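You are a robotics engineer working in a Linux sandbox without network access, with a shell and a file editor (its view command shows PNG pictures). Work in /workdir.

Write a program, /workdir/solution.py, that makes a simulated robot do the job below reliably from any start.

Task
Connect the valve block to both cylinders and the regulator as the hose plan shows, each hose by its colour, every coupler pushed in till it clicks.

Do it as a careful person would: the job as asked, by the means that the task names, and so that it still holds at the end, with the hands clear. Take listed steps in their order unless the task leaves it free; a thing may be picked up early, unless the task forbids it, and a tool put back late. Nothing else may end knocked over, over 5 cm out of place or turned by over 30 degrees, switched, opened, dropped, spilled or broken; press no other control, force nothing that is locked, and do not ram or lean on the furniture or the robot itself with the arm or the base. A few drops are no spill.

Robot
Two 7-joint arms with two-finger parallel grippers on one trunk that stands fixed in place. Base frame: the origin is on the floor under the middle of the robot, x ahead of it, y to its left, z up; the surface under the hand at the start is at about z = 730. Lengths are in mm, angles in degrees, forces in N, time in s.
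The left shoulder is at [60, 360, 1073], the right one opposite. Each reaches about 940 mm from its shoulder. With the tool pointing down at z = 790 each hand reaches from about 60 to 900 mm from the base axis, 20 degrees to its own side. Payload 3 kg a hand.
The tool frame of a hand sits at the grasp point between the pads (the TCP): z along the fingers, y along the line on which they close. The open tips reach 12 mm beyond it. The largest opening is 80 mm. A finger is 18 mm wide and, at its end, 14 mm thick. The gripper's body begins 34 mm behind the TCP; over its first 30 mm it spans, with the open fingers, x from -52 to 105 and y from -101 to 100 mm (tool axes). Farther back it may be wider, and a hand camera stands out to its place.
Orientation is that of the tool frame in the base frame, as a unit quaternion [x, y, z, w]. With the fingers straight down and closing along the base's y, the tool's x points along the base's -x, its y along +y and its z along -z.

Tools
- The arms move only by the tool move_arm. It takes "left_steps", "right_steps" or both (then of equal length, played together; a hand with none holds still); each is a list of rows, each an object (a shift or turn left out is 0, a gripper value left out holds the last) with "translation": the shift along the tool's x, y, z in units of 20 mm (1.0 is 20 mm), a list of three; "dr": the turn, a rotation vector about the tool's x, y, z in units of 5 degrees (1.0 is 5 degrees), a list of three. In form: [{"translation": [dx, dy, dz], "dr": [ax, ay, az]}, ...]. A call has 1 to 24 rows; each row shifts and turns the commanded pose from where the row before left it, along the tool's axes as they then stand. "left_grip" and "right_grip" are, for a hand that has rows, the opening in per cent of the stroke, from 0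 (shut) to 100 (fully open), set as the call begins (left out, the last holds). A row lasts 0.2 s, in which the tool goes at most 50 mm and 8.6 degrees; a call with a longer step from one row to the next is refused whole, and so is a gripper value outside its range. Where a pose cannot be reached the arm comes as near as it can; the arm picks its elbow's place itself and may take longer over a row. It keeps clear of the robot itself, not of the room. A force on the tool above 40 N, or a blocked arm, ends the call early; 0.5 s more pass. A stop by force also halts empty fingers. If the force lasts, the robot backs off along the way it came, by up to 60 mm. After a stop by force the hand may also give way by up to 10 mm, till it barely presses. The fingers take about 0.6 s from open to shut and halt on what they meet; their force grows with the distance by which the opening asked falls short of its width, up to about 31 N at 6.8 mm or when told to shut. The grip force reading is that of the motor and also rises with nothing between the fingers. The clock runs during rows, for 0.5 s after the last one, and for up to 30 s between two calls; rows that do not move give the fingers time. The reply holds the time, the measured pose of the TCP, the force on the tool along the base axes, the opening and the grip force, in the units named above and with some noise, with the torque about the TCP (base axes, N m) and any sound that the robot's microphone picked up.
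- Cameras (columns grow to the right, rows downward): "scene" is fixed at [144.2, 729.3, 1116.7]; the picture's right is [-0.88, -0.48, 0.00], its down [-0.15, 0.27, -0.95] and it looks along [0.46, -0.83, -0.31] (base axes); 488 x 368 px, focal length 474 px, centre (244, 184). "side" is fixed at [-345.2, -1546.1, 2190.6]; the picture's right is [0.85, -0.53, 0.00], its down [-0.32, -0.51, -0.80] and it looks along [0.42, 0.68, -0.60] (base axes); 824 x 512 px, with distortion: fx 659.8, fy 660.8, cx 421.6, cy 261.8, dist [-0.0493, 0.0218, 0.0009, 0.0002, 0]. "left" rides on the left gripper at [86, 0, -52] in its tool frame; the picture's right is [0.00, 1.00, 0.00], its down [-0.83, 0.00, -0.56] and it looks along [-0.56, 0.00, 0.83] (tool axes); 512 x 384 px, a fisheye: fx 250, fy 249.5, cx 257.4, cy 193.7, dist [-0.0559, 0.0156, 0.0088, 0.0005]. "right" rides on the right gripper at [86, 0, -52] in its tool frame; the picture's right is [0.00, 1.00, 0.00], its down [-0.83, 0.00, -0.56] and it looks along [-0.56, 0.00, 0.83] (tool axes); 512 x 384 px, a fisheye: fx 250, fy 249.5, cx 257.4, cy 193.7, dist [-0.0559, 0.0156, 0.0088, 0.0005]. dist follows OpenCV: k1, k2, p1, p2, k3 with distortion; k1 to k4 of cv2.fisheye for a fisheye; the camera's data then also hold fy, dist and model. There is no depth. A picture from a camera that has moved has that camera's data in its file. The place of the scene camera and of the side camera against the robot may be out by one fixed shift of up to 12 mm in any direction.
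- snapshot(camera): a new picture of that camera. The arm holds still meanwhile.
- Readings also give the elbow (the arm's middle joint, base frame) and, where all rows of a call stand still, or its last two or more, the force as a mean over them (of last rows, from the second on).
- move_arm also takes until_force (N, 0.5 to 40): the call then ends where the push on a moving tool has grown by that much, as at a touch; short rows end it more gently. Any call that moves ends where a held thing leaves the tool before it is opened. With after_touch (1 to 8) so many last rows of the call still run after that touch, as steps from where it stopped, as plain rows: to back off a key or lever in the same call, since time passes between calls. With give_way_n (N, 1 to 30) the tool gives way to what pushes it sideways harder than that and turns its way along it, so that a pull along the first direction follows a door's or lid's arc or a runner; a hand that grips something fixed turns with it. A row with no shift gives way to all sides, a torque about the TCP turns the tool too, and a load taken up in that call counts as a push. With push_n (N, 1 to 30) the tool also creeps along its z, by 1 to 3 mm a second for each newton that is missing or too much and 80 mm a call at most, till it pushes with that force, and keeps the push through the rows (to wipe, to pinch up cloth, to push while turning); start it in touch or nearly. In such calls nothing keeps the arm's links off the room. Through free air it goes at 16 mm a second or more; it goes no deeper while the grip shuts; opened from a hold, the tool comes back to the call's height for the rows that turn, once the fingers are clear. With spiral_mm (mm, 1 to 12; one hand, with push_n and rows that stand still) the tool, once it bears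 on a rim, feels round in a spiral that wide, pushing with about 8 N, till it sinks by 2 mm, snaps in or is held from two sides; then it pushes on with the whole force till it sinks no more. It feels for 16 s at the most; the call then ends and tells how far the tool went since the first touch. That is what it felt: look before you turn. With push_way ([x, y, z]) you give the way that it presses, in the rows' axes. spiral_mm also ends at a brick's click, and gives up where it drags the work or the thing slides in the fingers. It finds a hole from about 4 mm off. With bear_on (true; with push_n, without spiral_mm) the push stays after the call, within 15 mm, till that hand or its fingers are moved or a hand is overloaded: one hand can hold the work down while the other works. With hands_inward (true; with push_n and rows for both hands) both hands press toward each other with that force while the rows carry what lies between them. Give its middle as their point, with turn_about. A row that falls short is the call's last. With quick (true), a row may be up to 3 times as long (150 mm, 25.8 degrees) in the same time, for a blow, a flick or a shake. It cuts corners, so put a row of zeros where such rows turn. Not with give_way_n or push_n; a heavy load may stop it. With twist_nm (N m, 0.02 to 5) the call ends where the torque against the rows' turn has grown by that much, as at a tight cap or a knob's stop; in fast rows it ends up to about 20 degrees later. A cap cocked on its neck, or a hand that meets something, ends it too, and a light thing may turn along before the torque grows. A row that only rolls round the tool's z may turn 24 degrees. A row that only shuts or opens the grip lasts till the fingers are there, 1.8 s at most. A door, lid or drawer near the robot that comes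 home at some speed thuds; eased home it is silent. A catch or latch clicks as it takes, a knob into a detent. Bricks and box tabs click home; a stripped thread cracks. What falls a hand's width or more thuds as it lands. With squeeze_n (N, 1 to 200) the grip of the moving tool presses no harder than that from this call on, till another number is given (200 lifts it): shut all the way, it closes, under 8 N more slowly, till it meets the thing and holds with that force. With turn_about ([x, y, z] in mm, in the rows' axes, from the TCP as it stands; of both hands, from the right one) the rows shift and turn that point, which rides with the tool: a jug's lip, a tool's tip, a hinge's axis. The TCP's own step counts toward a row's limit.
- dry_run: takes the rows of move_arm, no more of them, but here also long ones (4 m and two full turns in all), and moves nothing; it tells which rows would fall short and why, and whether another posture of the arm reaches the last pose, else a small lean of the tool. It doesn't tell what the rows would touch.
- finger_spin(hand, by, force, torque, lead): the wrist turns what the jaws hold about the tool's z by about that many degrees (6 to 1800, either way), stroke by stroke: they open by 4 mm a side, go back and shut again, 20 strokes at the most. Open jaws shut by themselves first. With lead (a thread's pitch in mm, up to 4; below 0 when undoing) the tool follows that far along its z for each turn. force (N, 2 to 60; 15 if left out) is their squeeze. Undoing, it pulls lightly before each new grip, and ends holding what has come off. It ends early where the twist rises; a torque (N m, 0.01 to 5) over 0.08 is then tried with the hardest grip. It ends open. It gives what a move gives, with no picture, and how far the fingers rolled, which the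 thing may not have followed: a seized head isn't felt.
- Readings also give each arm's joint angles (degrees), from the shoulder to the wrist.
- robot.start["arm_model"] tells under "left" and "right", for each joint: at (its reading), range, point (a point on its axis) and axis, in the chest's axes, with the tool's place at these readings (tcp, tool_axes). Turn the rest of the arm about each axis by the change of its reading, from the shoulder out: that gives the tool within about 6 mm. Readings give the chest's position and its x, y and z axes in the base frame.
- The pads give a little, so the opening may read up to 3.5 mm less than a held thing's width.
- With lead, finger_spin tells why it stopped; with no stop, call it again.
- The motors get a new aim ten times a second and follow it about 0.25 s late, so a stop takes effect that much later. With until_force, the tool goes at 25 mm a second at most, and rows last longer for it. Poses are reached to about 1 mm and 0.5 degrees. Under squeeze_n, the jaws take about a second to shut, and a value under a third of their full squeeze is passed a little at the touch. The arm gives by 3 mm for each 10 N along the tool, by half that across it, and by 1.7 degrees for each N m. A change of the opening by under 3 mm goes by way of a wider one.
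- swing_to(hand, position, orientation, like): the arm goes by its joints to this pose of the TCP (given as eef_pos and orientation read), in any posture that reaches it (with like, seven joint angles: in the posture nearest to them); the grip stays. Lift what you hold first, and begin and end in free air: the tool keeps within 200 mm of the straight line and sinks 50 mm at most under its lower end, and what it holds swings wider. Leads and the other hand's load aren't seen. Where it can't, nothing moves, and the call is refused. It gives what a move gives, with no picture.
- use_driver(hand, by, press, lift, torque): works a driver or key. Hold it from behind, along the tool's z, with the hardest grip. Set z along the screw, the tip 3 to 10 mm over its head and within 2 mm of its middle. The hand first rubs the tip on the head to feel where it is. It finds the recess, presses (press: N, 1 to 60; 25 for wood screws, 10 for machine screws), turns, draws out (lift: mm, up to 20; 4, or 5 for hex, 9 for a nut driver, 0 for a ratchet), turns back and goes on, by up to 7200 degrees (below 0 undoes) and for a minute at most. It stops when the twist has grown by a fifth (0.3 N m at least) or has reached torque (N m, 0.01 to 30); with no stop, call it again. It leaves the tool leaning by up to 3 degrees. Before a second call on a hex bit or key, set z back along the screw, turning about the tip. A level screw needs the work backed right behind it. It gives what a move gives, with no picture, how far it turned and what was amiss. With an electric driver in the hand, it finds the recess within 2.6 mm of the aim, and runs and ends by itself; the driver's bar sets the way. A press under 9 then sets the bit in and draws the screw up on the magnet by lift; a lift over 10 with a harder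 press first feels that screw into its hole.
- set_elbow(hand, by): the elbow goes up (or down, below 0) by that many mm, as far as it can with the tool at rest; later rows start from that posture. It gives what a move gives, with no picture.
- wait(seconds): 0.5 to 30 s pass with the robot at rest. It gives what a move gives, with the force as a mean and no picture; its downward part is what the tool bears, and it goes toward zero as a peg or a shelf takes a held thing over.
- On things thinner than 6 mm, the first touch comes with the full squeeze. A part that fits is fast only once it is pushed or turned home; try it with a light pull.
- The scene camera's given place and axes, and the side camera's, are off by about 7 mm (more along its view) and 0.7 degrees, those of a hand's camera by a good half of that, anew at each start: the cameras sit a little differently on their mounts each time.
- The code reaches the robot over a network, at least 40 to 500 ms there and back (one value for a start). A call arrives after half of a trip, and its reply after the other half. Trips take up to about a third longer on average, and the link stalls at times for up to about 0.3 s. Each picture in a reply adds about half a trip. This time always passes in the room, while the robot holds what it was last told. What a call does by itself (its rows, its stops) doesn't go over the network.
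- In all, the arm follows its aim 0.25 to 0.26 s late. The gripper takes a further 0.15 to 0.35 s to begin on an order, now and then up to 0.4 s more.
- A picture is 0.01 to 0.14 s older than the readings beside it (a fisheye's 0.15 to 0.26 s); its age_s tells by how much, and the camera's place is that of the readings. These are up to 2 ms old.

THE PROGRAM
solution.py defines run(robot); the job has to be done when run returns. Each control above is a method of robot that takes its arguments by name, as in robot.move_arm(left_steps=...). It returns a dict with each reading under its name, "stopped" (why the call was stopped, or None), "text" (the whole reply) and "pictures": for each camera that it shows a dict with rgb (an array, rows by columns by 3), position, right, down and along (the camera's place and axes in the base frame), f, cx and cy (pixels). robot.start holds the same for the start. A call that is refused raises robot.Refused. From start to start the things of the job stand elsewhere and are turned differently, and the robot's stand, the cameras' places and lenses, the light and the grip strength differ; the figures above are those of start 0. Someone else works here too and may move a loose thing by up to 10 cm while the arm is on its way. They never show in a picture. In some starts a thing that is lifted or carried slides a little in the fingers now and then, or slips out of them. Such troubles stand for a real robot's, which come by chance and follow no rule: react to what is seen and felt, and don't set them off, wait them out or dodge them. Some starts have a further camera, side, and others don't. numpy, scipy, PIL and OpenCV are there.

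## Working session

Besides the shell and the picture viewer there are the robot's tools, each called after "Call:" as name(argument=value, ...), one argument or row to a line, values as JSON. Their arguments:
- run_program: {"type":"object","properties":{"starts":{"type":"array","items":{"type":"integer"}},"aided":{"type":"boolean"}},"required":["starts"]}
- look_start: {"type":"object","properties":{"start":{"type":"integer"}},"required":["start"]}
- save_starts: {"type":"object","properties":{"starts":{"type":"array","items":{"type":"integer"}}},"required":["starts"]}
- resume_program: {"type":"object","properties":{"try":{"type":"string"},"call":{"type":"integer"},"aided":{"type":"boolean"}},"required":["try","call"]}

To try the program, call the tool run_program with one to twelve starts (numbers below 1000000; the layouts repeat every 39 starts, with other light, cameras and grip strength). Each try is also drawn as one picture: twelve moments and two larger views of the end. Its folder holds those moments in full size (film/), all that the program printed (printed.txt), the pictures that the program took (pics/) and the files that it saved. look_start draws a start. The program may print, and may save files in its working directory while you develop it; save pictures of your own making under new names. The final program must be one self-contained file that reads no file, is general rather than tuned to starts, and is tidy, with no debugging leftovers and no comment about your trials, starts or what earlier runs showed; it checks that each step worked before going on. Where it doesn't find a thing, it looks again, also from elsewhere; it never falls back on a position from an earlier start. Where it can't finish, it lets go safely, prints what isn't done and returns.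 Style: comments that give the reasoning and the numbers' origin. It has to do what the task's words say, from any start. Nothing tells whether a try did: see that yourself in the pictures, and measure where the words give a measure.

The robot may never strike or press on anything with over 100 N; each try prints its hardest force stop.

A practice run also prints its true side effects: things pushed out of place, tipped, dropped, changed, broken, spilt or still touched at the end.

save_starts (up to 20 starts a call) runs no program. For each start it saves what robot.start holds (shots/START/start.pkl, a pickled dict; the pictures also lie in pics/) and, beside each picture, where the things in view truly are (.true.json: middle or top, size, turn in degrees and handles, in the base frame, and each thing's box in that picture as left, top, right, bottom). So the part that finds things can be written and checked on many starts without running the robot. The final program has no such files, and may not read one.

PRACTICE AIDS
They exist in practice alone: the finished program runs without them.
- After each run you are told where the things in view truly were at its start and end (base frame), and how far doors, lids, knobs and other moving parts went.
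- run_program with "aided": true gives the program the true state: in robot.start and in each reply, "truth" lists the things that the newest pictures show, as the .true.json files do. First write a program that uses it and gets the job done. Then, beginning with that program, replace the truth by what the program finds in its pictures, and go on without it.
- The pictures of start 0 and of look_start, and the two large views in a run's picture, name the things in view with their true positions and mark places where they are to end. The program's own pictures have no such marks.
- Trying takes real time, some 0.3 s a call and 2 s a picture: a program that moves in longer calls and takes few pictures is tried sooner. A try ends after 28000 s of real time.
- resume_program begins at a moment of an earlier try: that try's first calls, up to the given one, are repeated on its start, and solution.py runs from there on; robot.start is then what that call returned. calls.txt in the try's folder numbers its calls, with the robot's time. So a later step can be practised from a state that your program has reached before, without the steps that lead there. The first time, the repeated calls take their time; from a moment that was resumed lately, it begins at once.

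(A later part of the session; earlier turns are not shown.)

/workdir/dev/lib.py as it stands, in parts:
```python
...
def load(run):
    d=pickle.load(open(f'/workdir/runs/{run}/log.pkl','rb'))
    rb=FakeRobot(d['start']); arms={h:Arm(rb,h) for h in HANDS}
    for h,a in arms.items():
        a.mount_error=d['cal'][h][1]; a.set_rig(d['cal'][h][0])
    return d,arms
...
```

View /workdir/runs/025_start75/film.png

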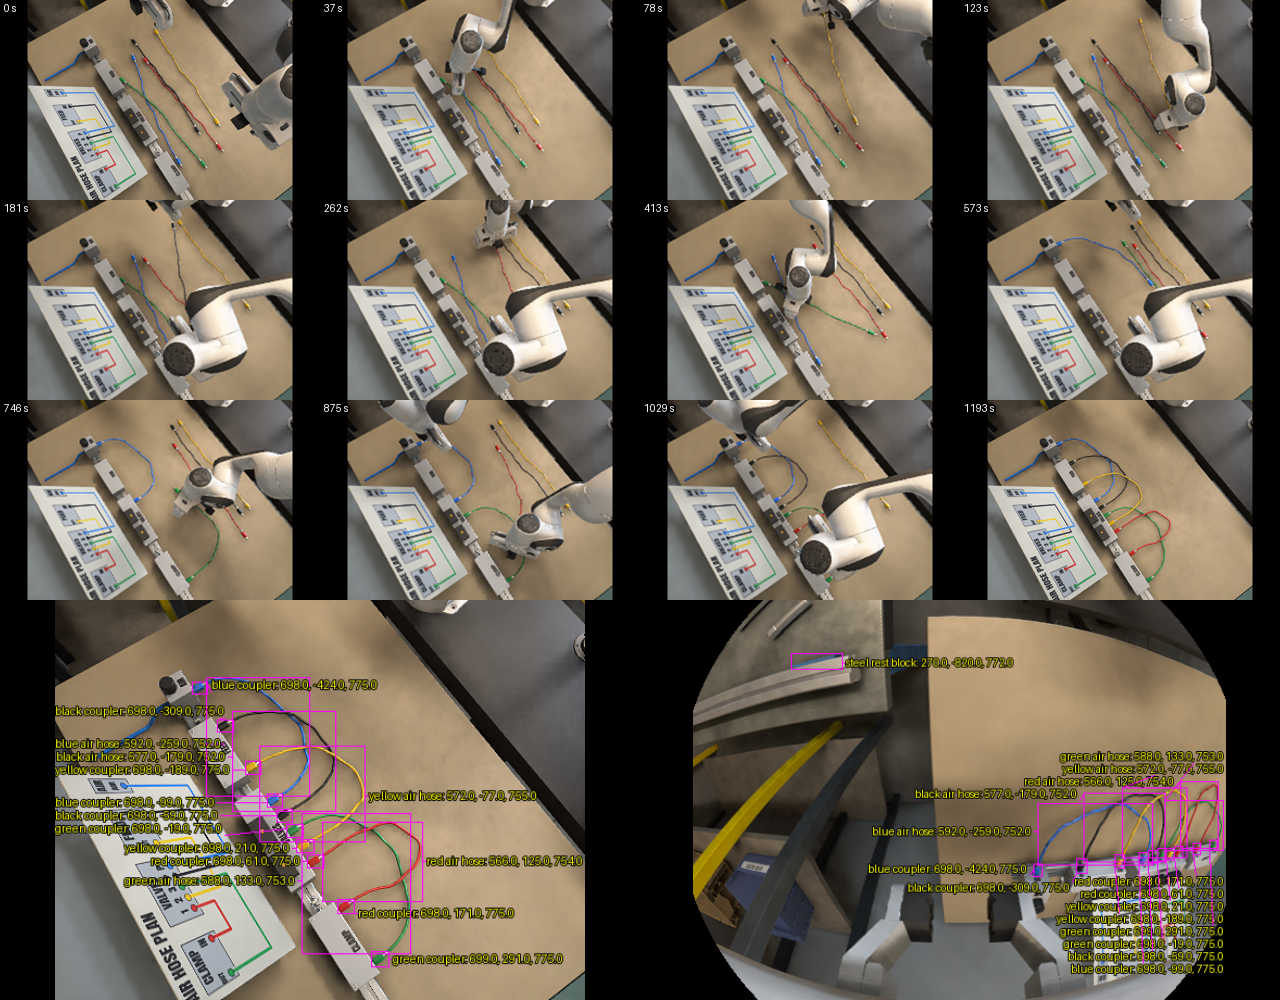

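View /workdir/runs/025_start76/film.png

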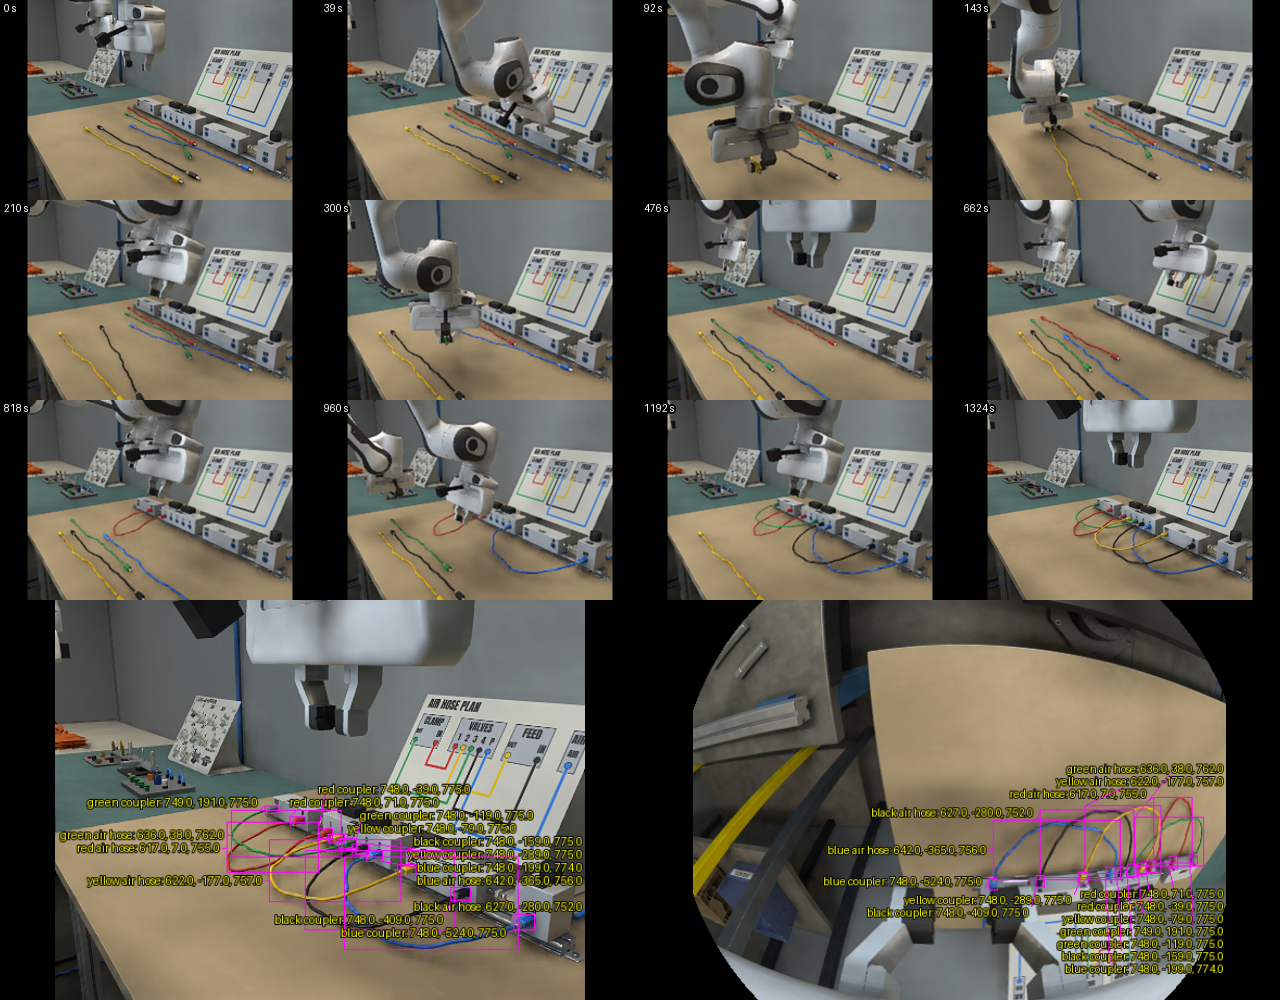

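```bash
cd /workdir && head -20 runs/025_start82/calls.txt && grep -vE "move_arm$|snapshot$" runs/025_start82/calls.txt | head -20; ls runs/025_start82/pics | head; ls runs/025_start82/pics | wc -l; cat dev/pics.py; cat dev/reach.py
```

```text
1 3.1 s move_arm
2 5.5 s move_arm
3 5.8 s snapshot
4 9.1 s move_arm
5 9.4 s snapshot
6 11.8 s move_arm
7 12.2 s snapshot
8 15.1 s move_arm
9 15.4 s snapshot
10 18.8 s move_arm
11 19.1 s snapshot
12 21.5 s move_arm
13 21.9 s snapshot
14 24.2 s move_arm
15 28.5 s move_arm
16 32.7 s move_arm
17 33.0 s snapshot
18 35.5 s move_arm
19 35.8 s snapshot
20 38.6 s move_arm
31 56.7 s swing_to
52 101.8 s swing_to
99 206.0 s swing_to
150 316.8 s swing_to
170 359.9 s swing_to
193 407.4 s swing_to
214 454.3 s swing_to
264 571.8 s swing_to
363 800.0 s swing_to
391 864.6 s swing_to
461 1018.0 s swing_to
486 1072.8 s swing_to
000_left.json
000_left.png
000_right.json
000_right.png
000_scene.json
000_scene.png
000_side.json
000_side.png
004_left.json
004_left.png
296
import sys; sys.path.insert(0,'/workdir')
from dev.lib import *
import json
def pics_of(run):
    fs=sorted(glob.glob(f'/workdir/runs/{run}/pics/*.json'),key=lambda f:int(f.split('/')[-1].split('_')[0]))
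    out=[]
    for f in fs:
        if f.endswith('true.json'): continue
        name=f.split('/')[-1][:-5]; k,cam=name.split('_')
        if cam in HANDS: out.append((int(k),cam,f))
    return out
def pic(f):
    j=json.load(open(f)); j={k:(np.array(v) if isinstance(v,list) else v) for k,v in j.items()}
    j['rgb']=cv2.imread(f[:-4]+'png')[...,::-1]; return j
def arms_of(run):
    n=int(run.split('start')[1])
    start=pickle.load(open(f'/workdir/shots/{n}/start.pkl','rb'))
    rb=FakeRobot(start); arms={h:Arm(rb,h) for h in HANDS}
    rig=find_rig([View(a,start['pictures'][h]) for h,a in arms.items()])
    P=pics_of(run)
    for h,a in arms.items():
        a.set_rig(rig)
        mine=[pic(f) for k,c,f in P if c==h and 0<k<32]
        mine=[m for m in mine if m['along'][2]<-0.35][:5]
        assert calibrate(a,[View(a,m) for m in mine])
    return arms,P
def set_table(arms,P,k):
    for h,a in arms.items():
        for kk,c,f in P[::-1]:
            if kk<k and c==h:
                p=pic(f)
                if p['along'][2]<-0.95: Survey().add(View(a,p)); break
from pics import *
import re
R=[]
for path in sorted(glob.glob('/workdir/runs/01[789]_*')+glob.glob('/workdir/runs/02[03]*')):
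    run=path.split('/')[-1]; d,arms=load(run); cur=None; done=True
    for l in open(path+'/detail.txt'):
        if l.startswith('STEP'):
            s=l.split(); ps=[np.array(eval(x),float) for x in re.findall(r'\[[^\]]*\]',l)]; a=arms[s[4]]
            def dist(p):
                pl,ax=a.to_base(p); return np.hypot(*(pl-250*ax[:,2]-a.shoulder)[:2])
            ds=[dist(p) for p in ps]; k=int(np.argmin(ds))
            cur=dict(run=run,n=s[1],kind=s[2],d=min(ds),far=max(ds),k=k,pose=ps[k],bad=0,hand=s[4],j3=0); R.append(cur); done=False
        elif l.startswith('  plan'): done=True
        elif cur and not done:
            if 'out of reach' in l or 'arm was blocked' in l: cur['bad']+=1
for lo,hi in ((0,275),(275,285),(285,290),(290,295),(295,300),(300,310),(310,330),(330,999)):
    S=[r for r in R if lo<=r['d']<hi]; print(lo,hi,len(S),sum(r['bad']>0 for r in S))
for r in sorted(R,key=lambda r:r['d']):
    if r['d']<300 or r['bad']: print(r['run'],r['n'],r['kind'],r['hand'],round(r['d']),r['k'],r['pose'].astype(int).tolist(),'BAD'*(r['bad']>0))
print(np.sort([round(r['far']) for r in R])[-30:])
```

View /workdir/runs/025_start82/film.png

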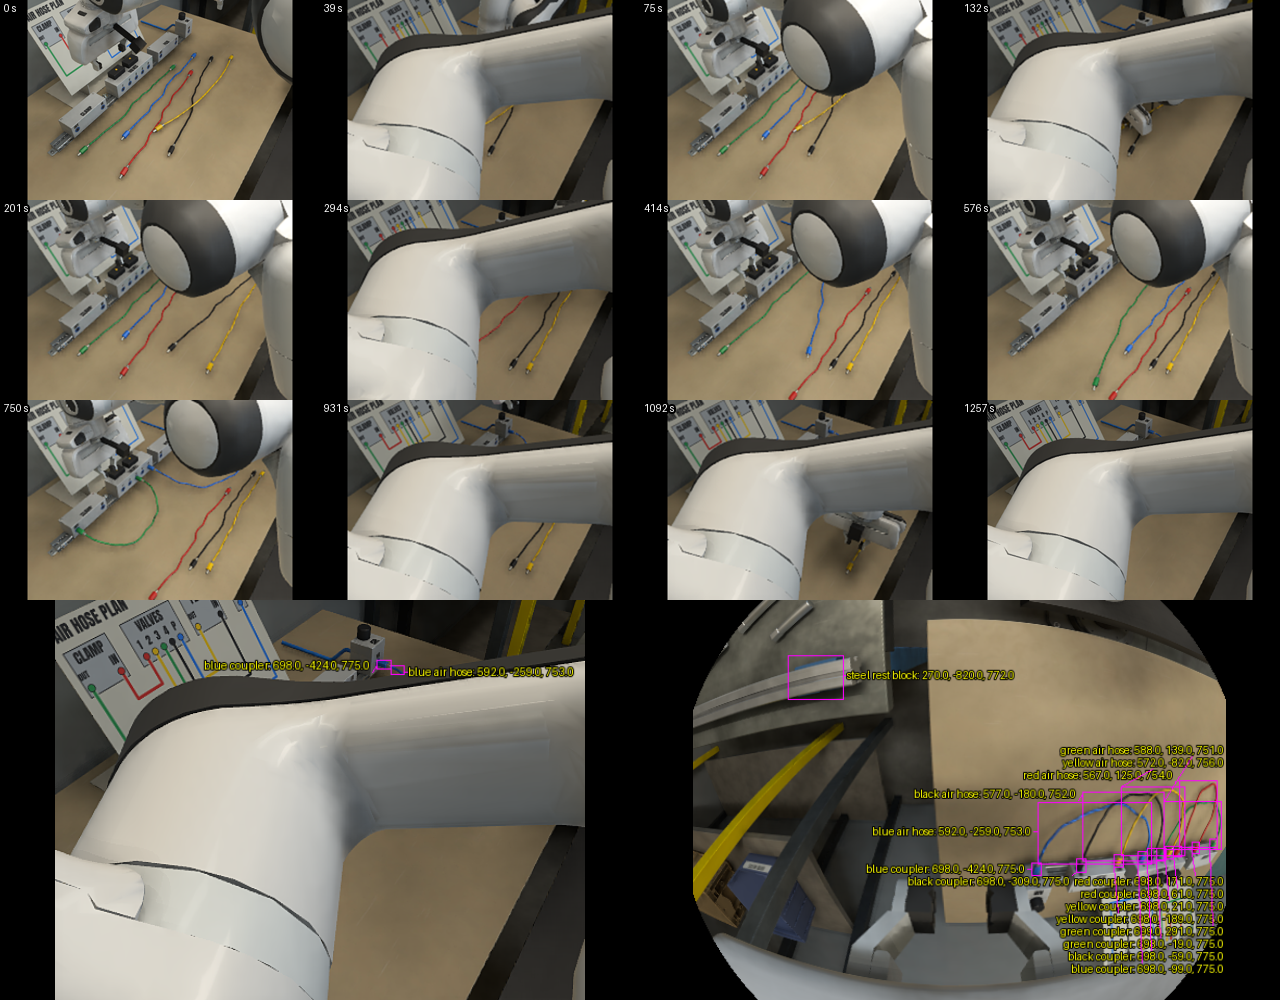

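View /workdir/runs/025_start88/film.png

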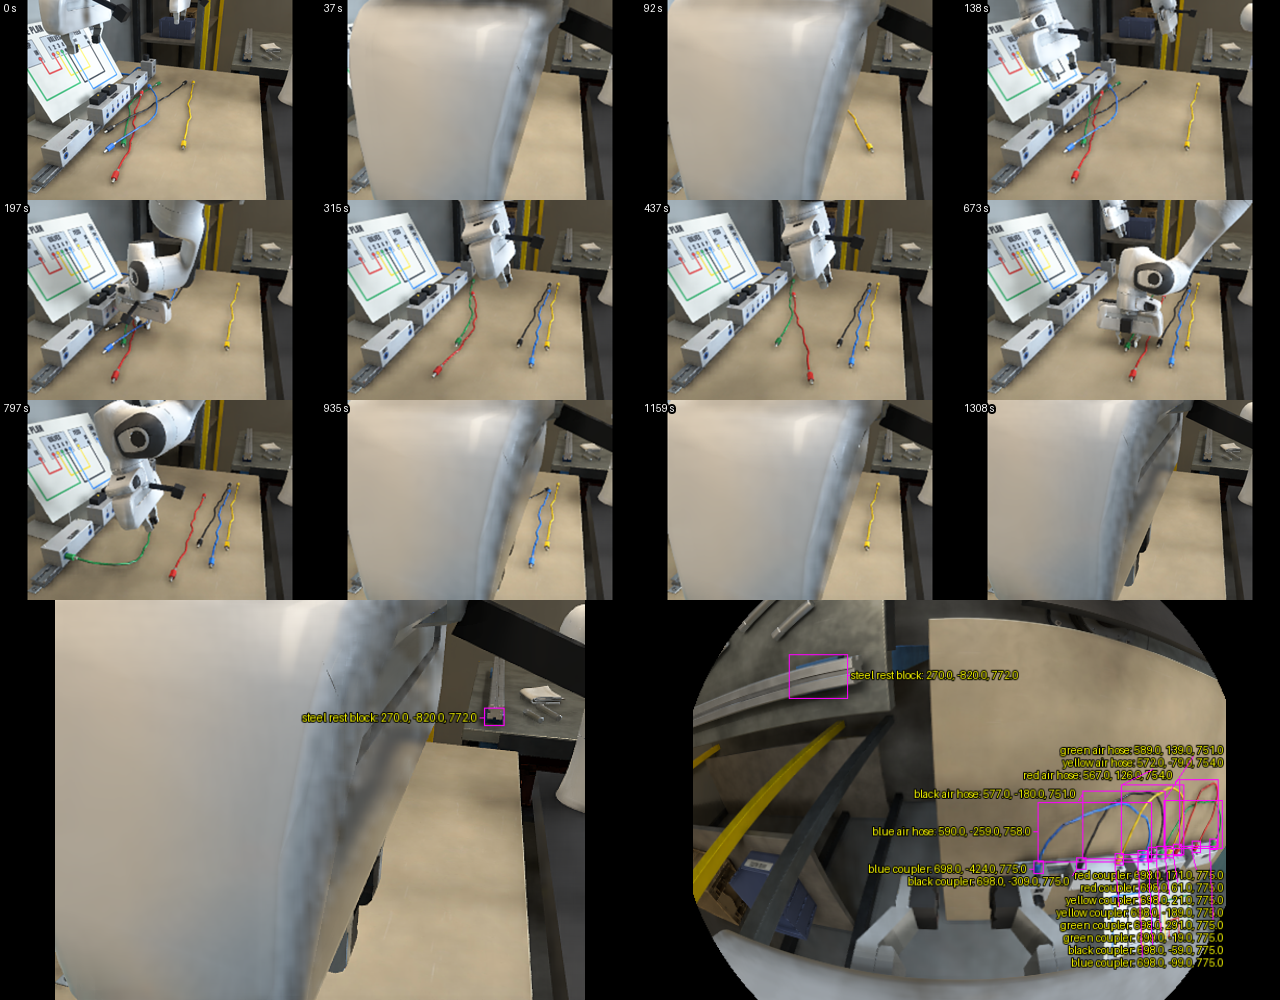

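```bash
cd /workdir && python3 - <<'E'
import glob,json,cv2,numpy as np
calls={int(l.split()[0]):float(l.split()[1]) for l in open('runs/025_start75/calls.txt')}
fs=sorted([f for f in glob.glob('runs/025_start75/pics/*.json') if 'true' not in f],key=lambda f:int(f.split('/')[-1].split('_')[0]))
sel=[]
for f in fs:
    k=int(f.split('/')[-1].split('_')[0]); j=json.load(open(f))
    t=calls.get(k,0)
    if 770<t<930:
        print(k,t,f.split('_')[-1],np.round(j['position']),np.round(j['along'],2)); sel.append((k,t,f))
ims=[]
for k,t,f in sel[:24]:
    im=cv2.resize(cv2.imread(f[:-4]+'png'),(320,240)); cv2.putText(im,f'{k} {t:.0f}s',(4,16),0,0.55,(255,255,255),2); ims.append(im)
while len(ims)%4: ims.append(np.zeros_like(ims[0]))
cv2.imwrite('view/slip75.png',np.vstack([np.hstack(ims[i:i+4]) for i in range(0,len(ims),4)]))
E
```

```text
433 785.7 left.json [563. 286. 840.] [ 0.76 -0.   -0.66]
443 804.0 left.json [ 567.  189. 1069.] [ 0.24  0.   -0.97]
445 806.3 left.json [ 357.  190. 1072.] [ 0.25  0.   -0.97]
448 811.6 right.json [ 353. -288. 1069.] [ 0.25  0.   -0.97]
450 814.9 right.json [ 563. -290. 1069.] [ 0.25  0.   -0.97]
453 817.9 left.json [425. -33. 957.] [ 0.24  0.   -0.97]
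469 846.8 left.json [ 358.  191. 1069.] [ 0.25 -0.   -0.97]
471 848.6 left.json [ 565.  192. 1066.] [ 0.25 -0.   -0.97]
473 851.4 right.json [ 354. -289. 1066.] [ 0.25  0.01 -0.97]
475 858.1 right.json [ 568. -289. 1066.] [ 0.25  0.01 -0.97]
479 865.1 right.json [511. -49. 958.] [ 0.25  0.   -0.97]
489 881.5 left.json [564. -18. 836.] [ 0.76 -0.   -0.65]
497 895.1 left.json [ 568.  187. 1071.] [ 0.24 -0.   -0.97]
499 898.4 left.json [ 356.  188. 1070.] [ 0.24 -0.   -0.97]
501 903.0 right.json [ 355. -290. 1066.] [ 0.25  0.   -0.97]
503 907.4 right.json [ 566. -286. 1068.] [ 0.25 -0.   -0.97]
505 913.3 left.json [386. 269. 958.] [ 0.24 -0.   -0.97]
508 917.2 right.json [ 393. -225.  957.] [ 0.25 -0.   -0.97]
```

View /workdir/view/slip75.png

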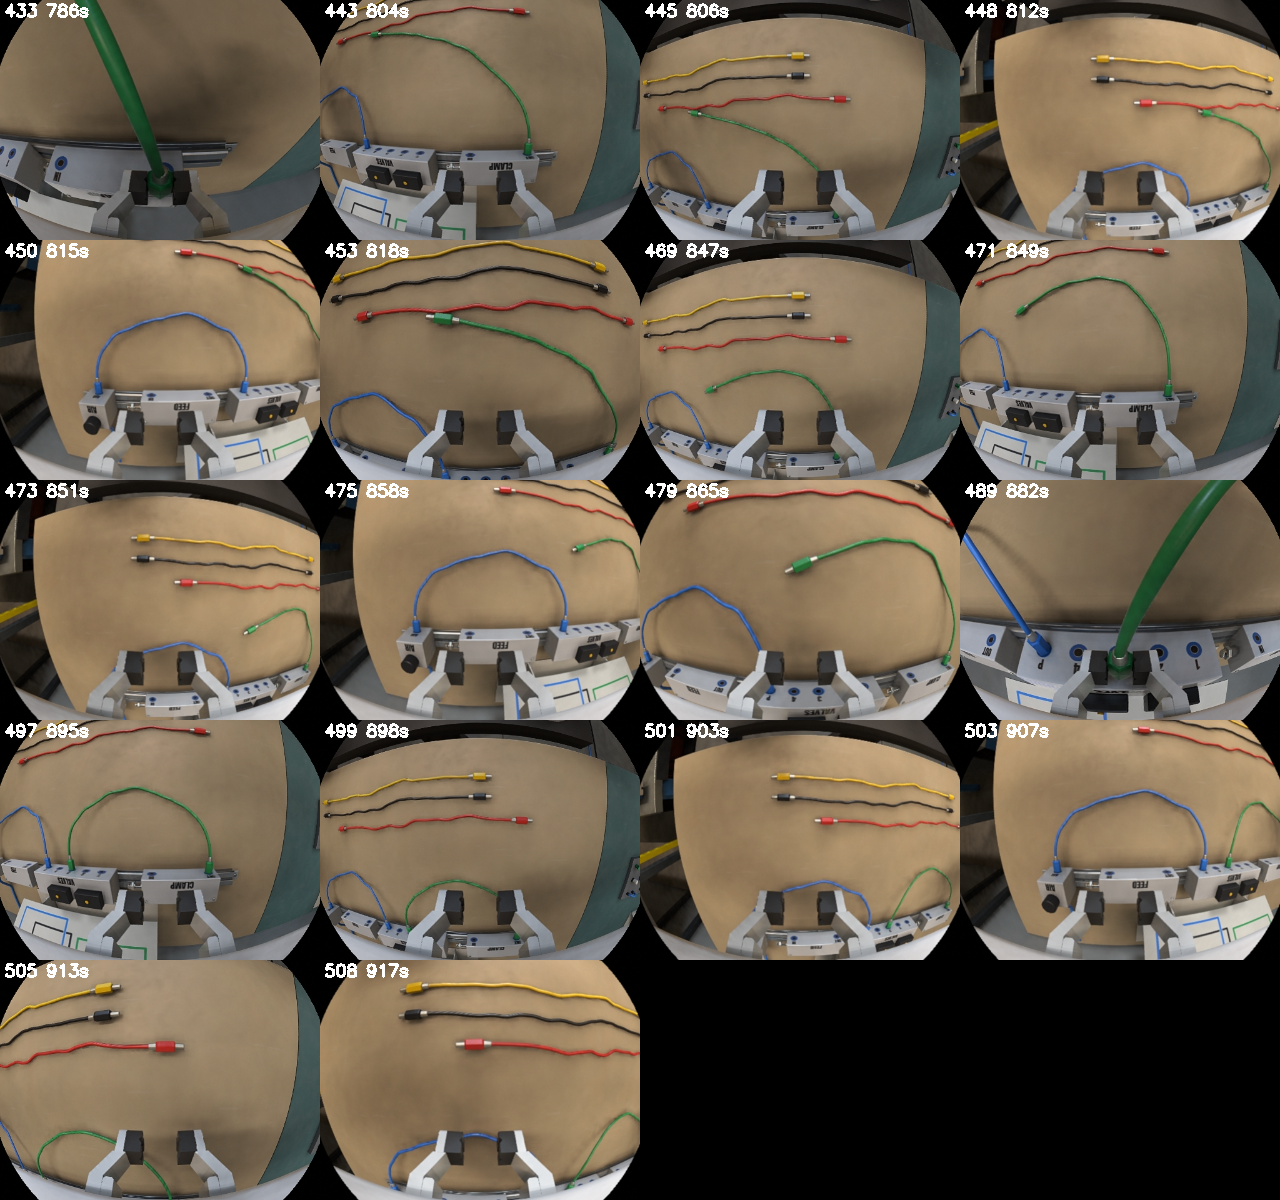

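```bash
cd /workdir && python3 - <<'E'
import glob,json,cv2,numpy as np
calls={int(l.split()[0]):float(l.split()[1]) for l in open('runs/025_start75/calls.txt')}
fs=sorted([f for f in glob.glob('runs/025_start75/pics/*.json') if 'true' not in f],key=lambda f:int(f.split('/')[-1].split('_')[0]))
for f in fs:
    k=int(f.split('/')[-1].split('_')[0]); j=json.load(open(f))
    t=calls.get(k,0)
    if t>500 and j['position'][2]<930:
        print(k,t,f.split('_')[-1],np.round(j['position']),np.round(j['along'],2))
E
awk '$1>=418 && $1<=500' runs/025_start75/calls.txt | tr '\n' ';'
```

```text
354 636.5 right.json [ 564. -423.  839.] [ 0.76 -0.   -0.65]
405 729.1 right.json [ 563. -100.  835.] [ 0.76  0.   -0.65]
433 785.7 left.json [563. 286. 840.] [ 0.76 -0.   -0.66]
489 881.5 left.json [564. -18. 836.] [ 0.76 -0.   -0.65]
520 938.8 left.json [601. 170. 922.] [ 0.56 -0.   -0.83]
539 975.7 left.json [563. 170. 835.] [ 0.76 -0.   -0.65]
565 1025.8 left.json [565.  60. 838.] [ 0.76 -0.   -0.65]
591 1067.4 right.json [563. -59. 835.] [ 0.76  0.   -0.65]
615 1109.6 right.json [ 562. -308.  836.] [ 0.75 -0.   -0.66]
643 1160.7 right.json [564.  21. 834.] [ 0.75 -0.   -0.66]
418 752.1 s move_arm;419 755.5 s move_arm;420 755.6 s snapshot;421 758.4 s move_arm;422 758.4 s snapshot;423 761.9 s move_arm;424 761.9 s snapshot;425 764.7 s move_arm;426 764.8 s snapshot;427 770.5 s move_arm;428 772.8 s move_arm;429 773.6 s move_arm;430 773.7 s snapshot;431 779.8 s move_arm;432 784.1 s move_arm;433 785.7 s move_arm;434 786.4 s move_arm;435 788.0 s move_arm;436 789.6 s move_arm;437 791.3 s move_arm;438 795.3 s move_arm;439 795.3 s snapshot;440 797.5 s move_arm;441 798.3 s move_arm;442 802.5 s move_arm;443 804.0 s move_arm;444 805.2 s move_arm;445 806.3 s move_arm;446 808.7 s move_arm;447 808.7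 s snapshot;448 811.6 s move_arm;449 811.7 s snapshot;450 814.9 s move_arm;451 815.0 s snapshot;452 817.8 s move_arm;453 817.9 s snapshot;454 821.0 s move_arm;455 821.0 s snapshot;456 824.9 s move_arm;457 825.6 s move_arm;458 825.7 s snapshot;459 831.5 s move_arm;460 833.1 s move_arm;461 834.7 s move_arm;462 835.8 s move_arm;463 837.6 s move_arm;464 841.6 s move_arm;465 843.2 s move_arm;466 844.4 s move_arm;467 845.1 s move_arm;468 846.7 s move_arm;469 846.8 s snapshot;470 848.6 s move_arm;471 848.6 s snapshot;472 851.4 s move_arm;473 851.4 s snapshot;474 856.3 s swing_to;475 858.1 s move_arm;476 858.1 s snapshot;477 860.9 s move_arm;478 861.0 s snapshot;479 865.1 s move_arm;480 865.2 s snapshot;481 869.5 s move_arm;482 871.1 s move_arm;483 872.7 s move_arm;484 873.6 s move_arm;485 875.4 s move_arm;486 878.5 s move_arm;487 878.6 s snapshot;488 880.8 s move_arm;489 881.5 s move_arm;490 886.2 s move_arm;491 887.9 s move_arm;492 889.1 s move_arm;493 890.2 s move_arm;494 892.2 s move_arm;495 892.3 s snapshot;496 895.0 s move_arm;497 895.1 s snapshot;498 895.7 s snapshot;499 898.4 s move_arm;500 898.5 s snapshot;
```

```bash
cd /workdir && python3 - <<'E'
import glob,json,cv2,numpy as np
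fs=sorted([f for f in glob.glob('runs/025_start75/pics/*.json') if 'true' not in f],key=lambda f:int(f.split('/')[-1].split('_')[0]))
ims=[]
for f in fs:
    k=int(f.split('/')[-1].split('_')[0])
    if 505<=k<=549:
        im=cv2.resize(cv2.imread(f[:-4]+'png'),(400,300)); cv2.putText(im,f'{k} {f.split("_")[-1][:-5]}',(4,16),0,0.55,(255,255,255),2); ims.append(im)
ims=ims[:12]
while len(ims)%3: ims.append(np.zeros_like(ims[0]))
cv2.imwrite('view/slip75b.png',np.vstack([np.hstack(ims[i:i+3]) for i in range(0,len(ims),3)]))
E
```

```text
(no output)
```

View /workdir/view/slip75b.png

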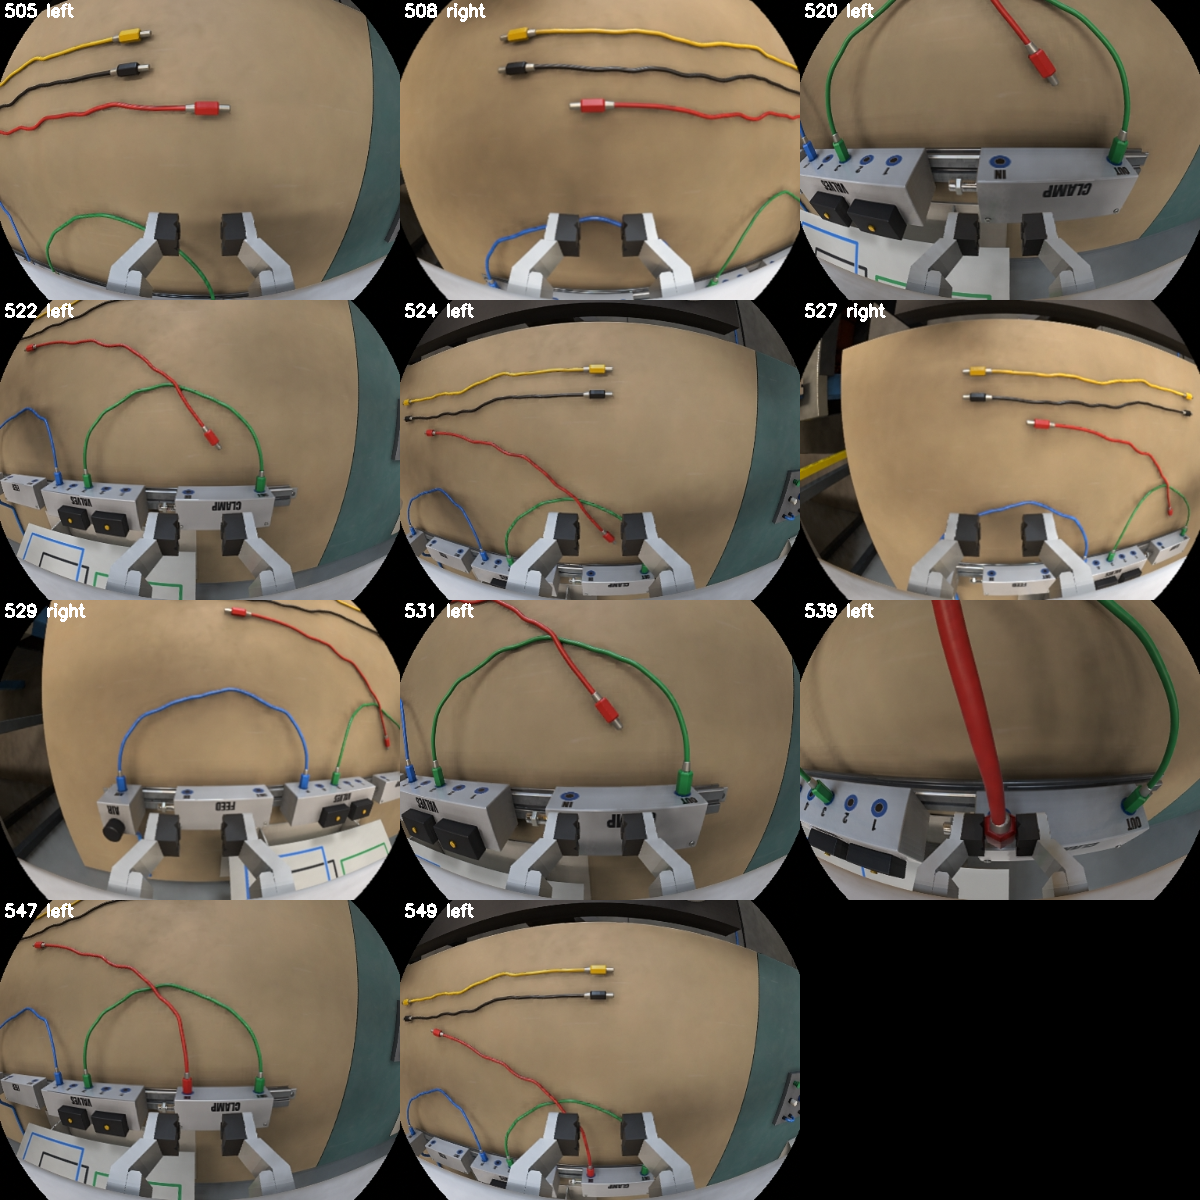

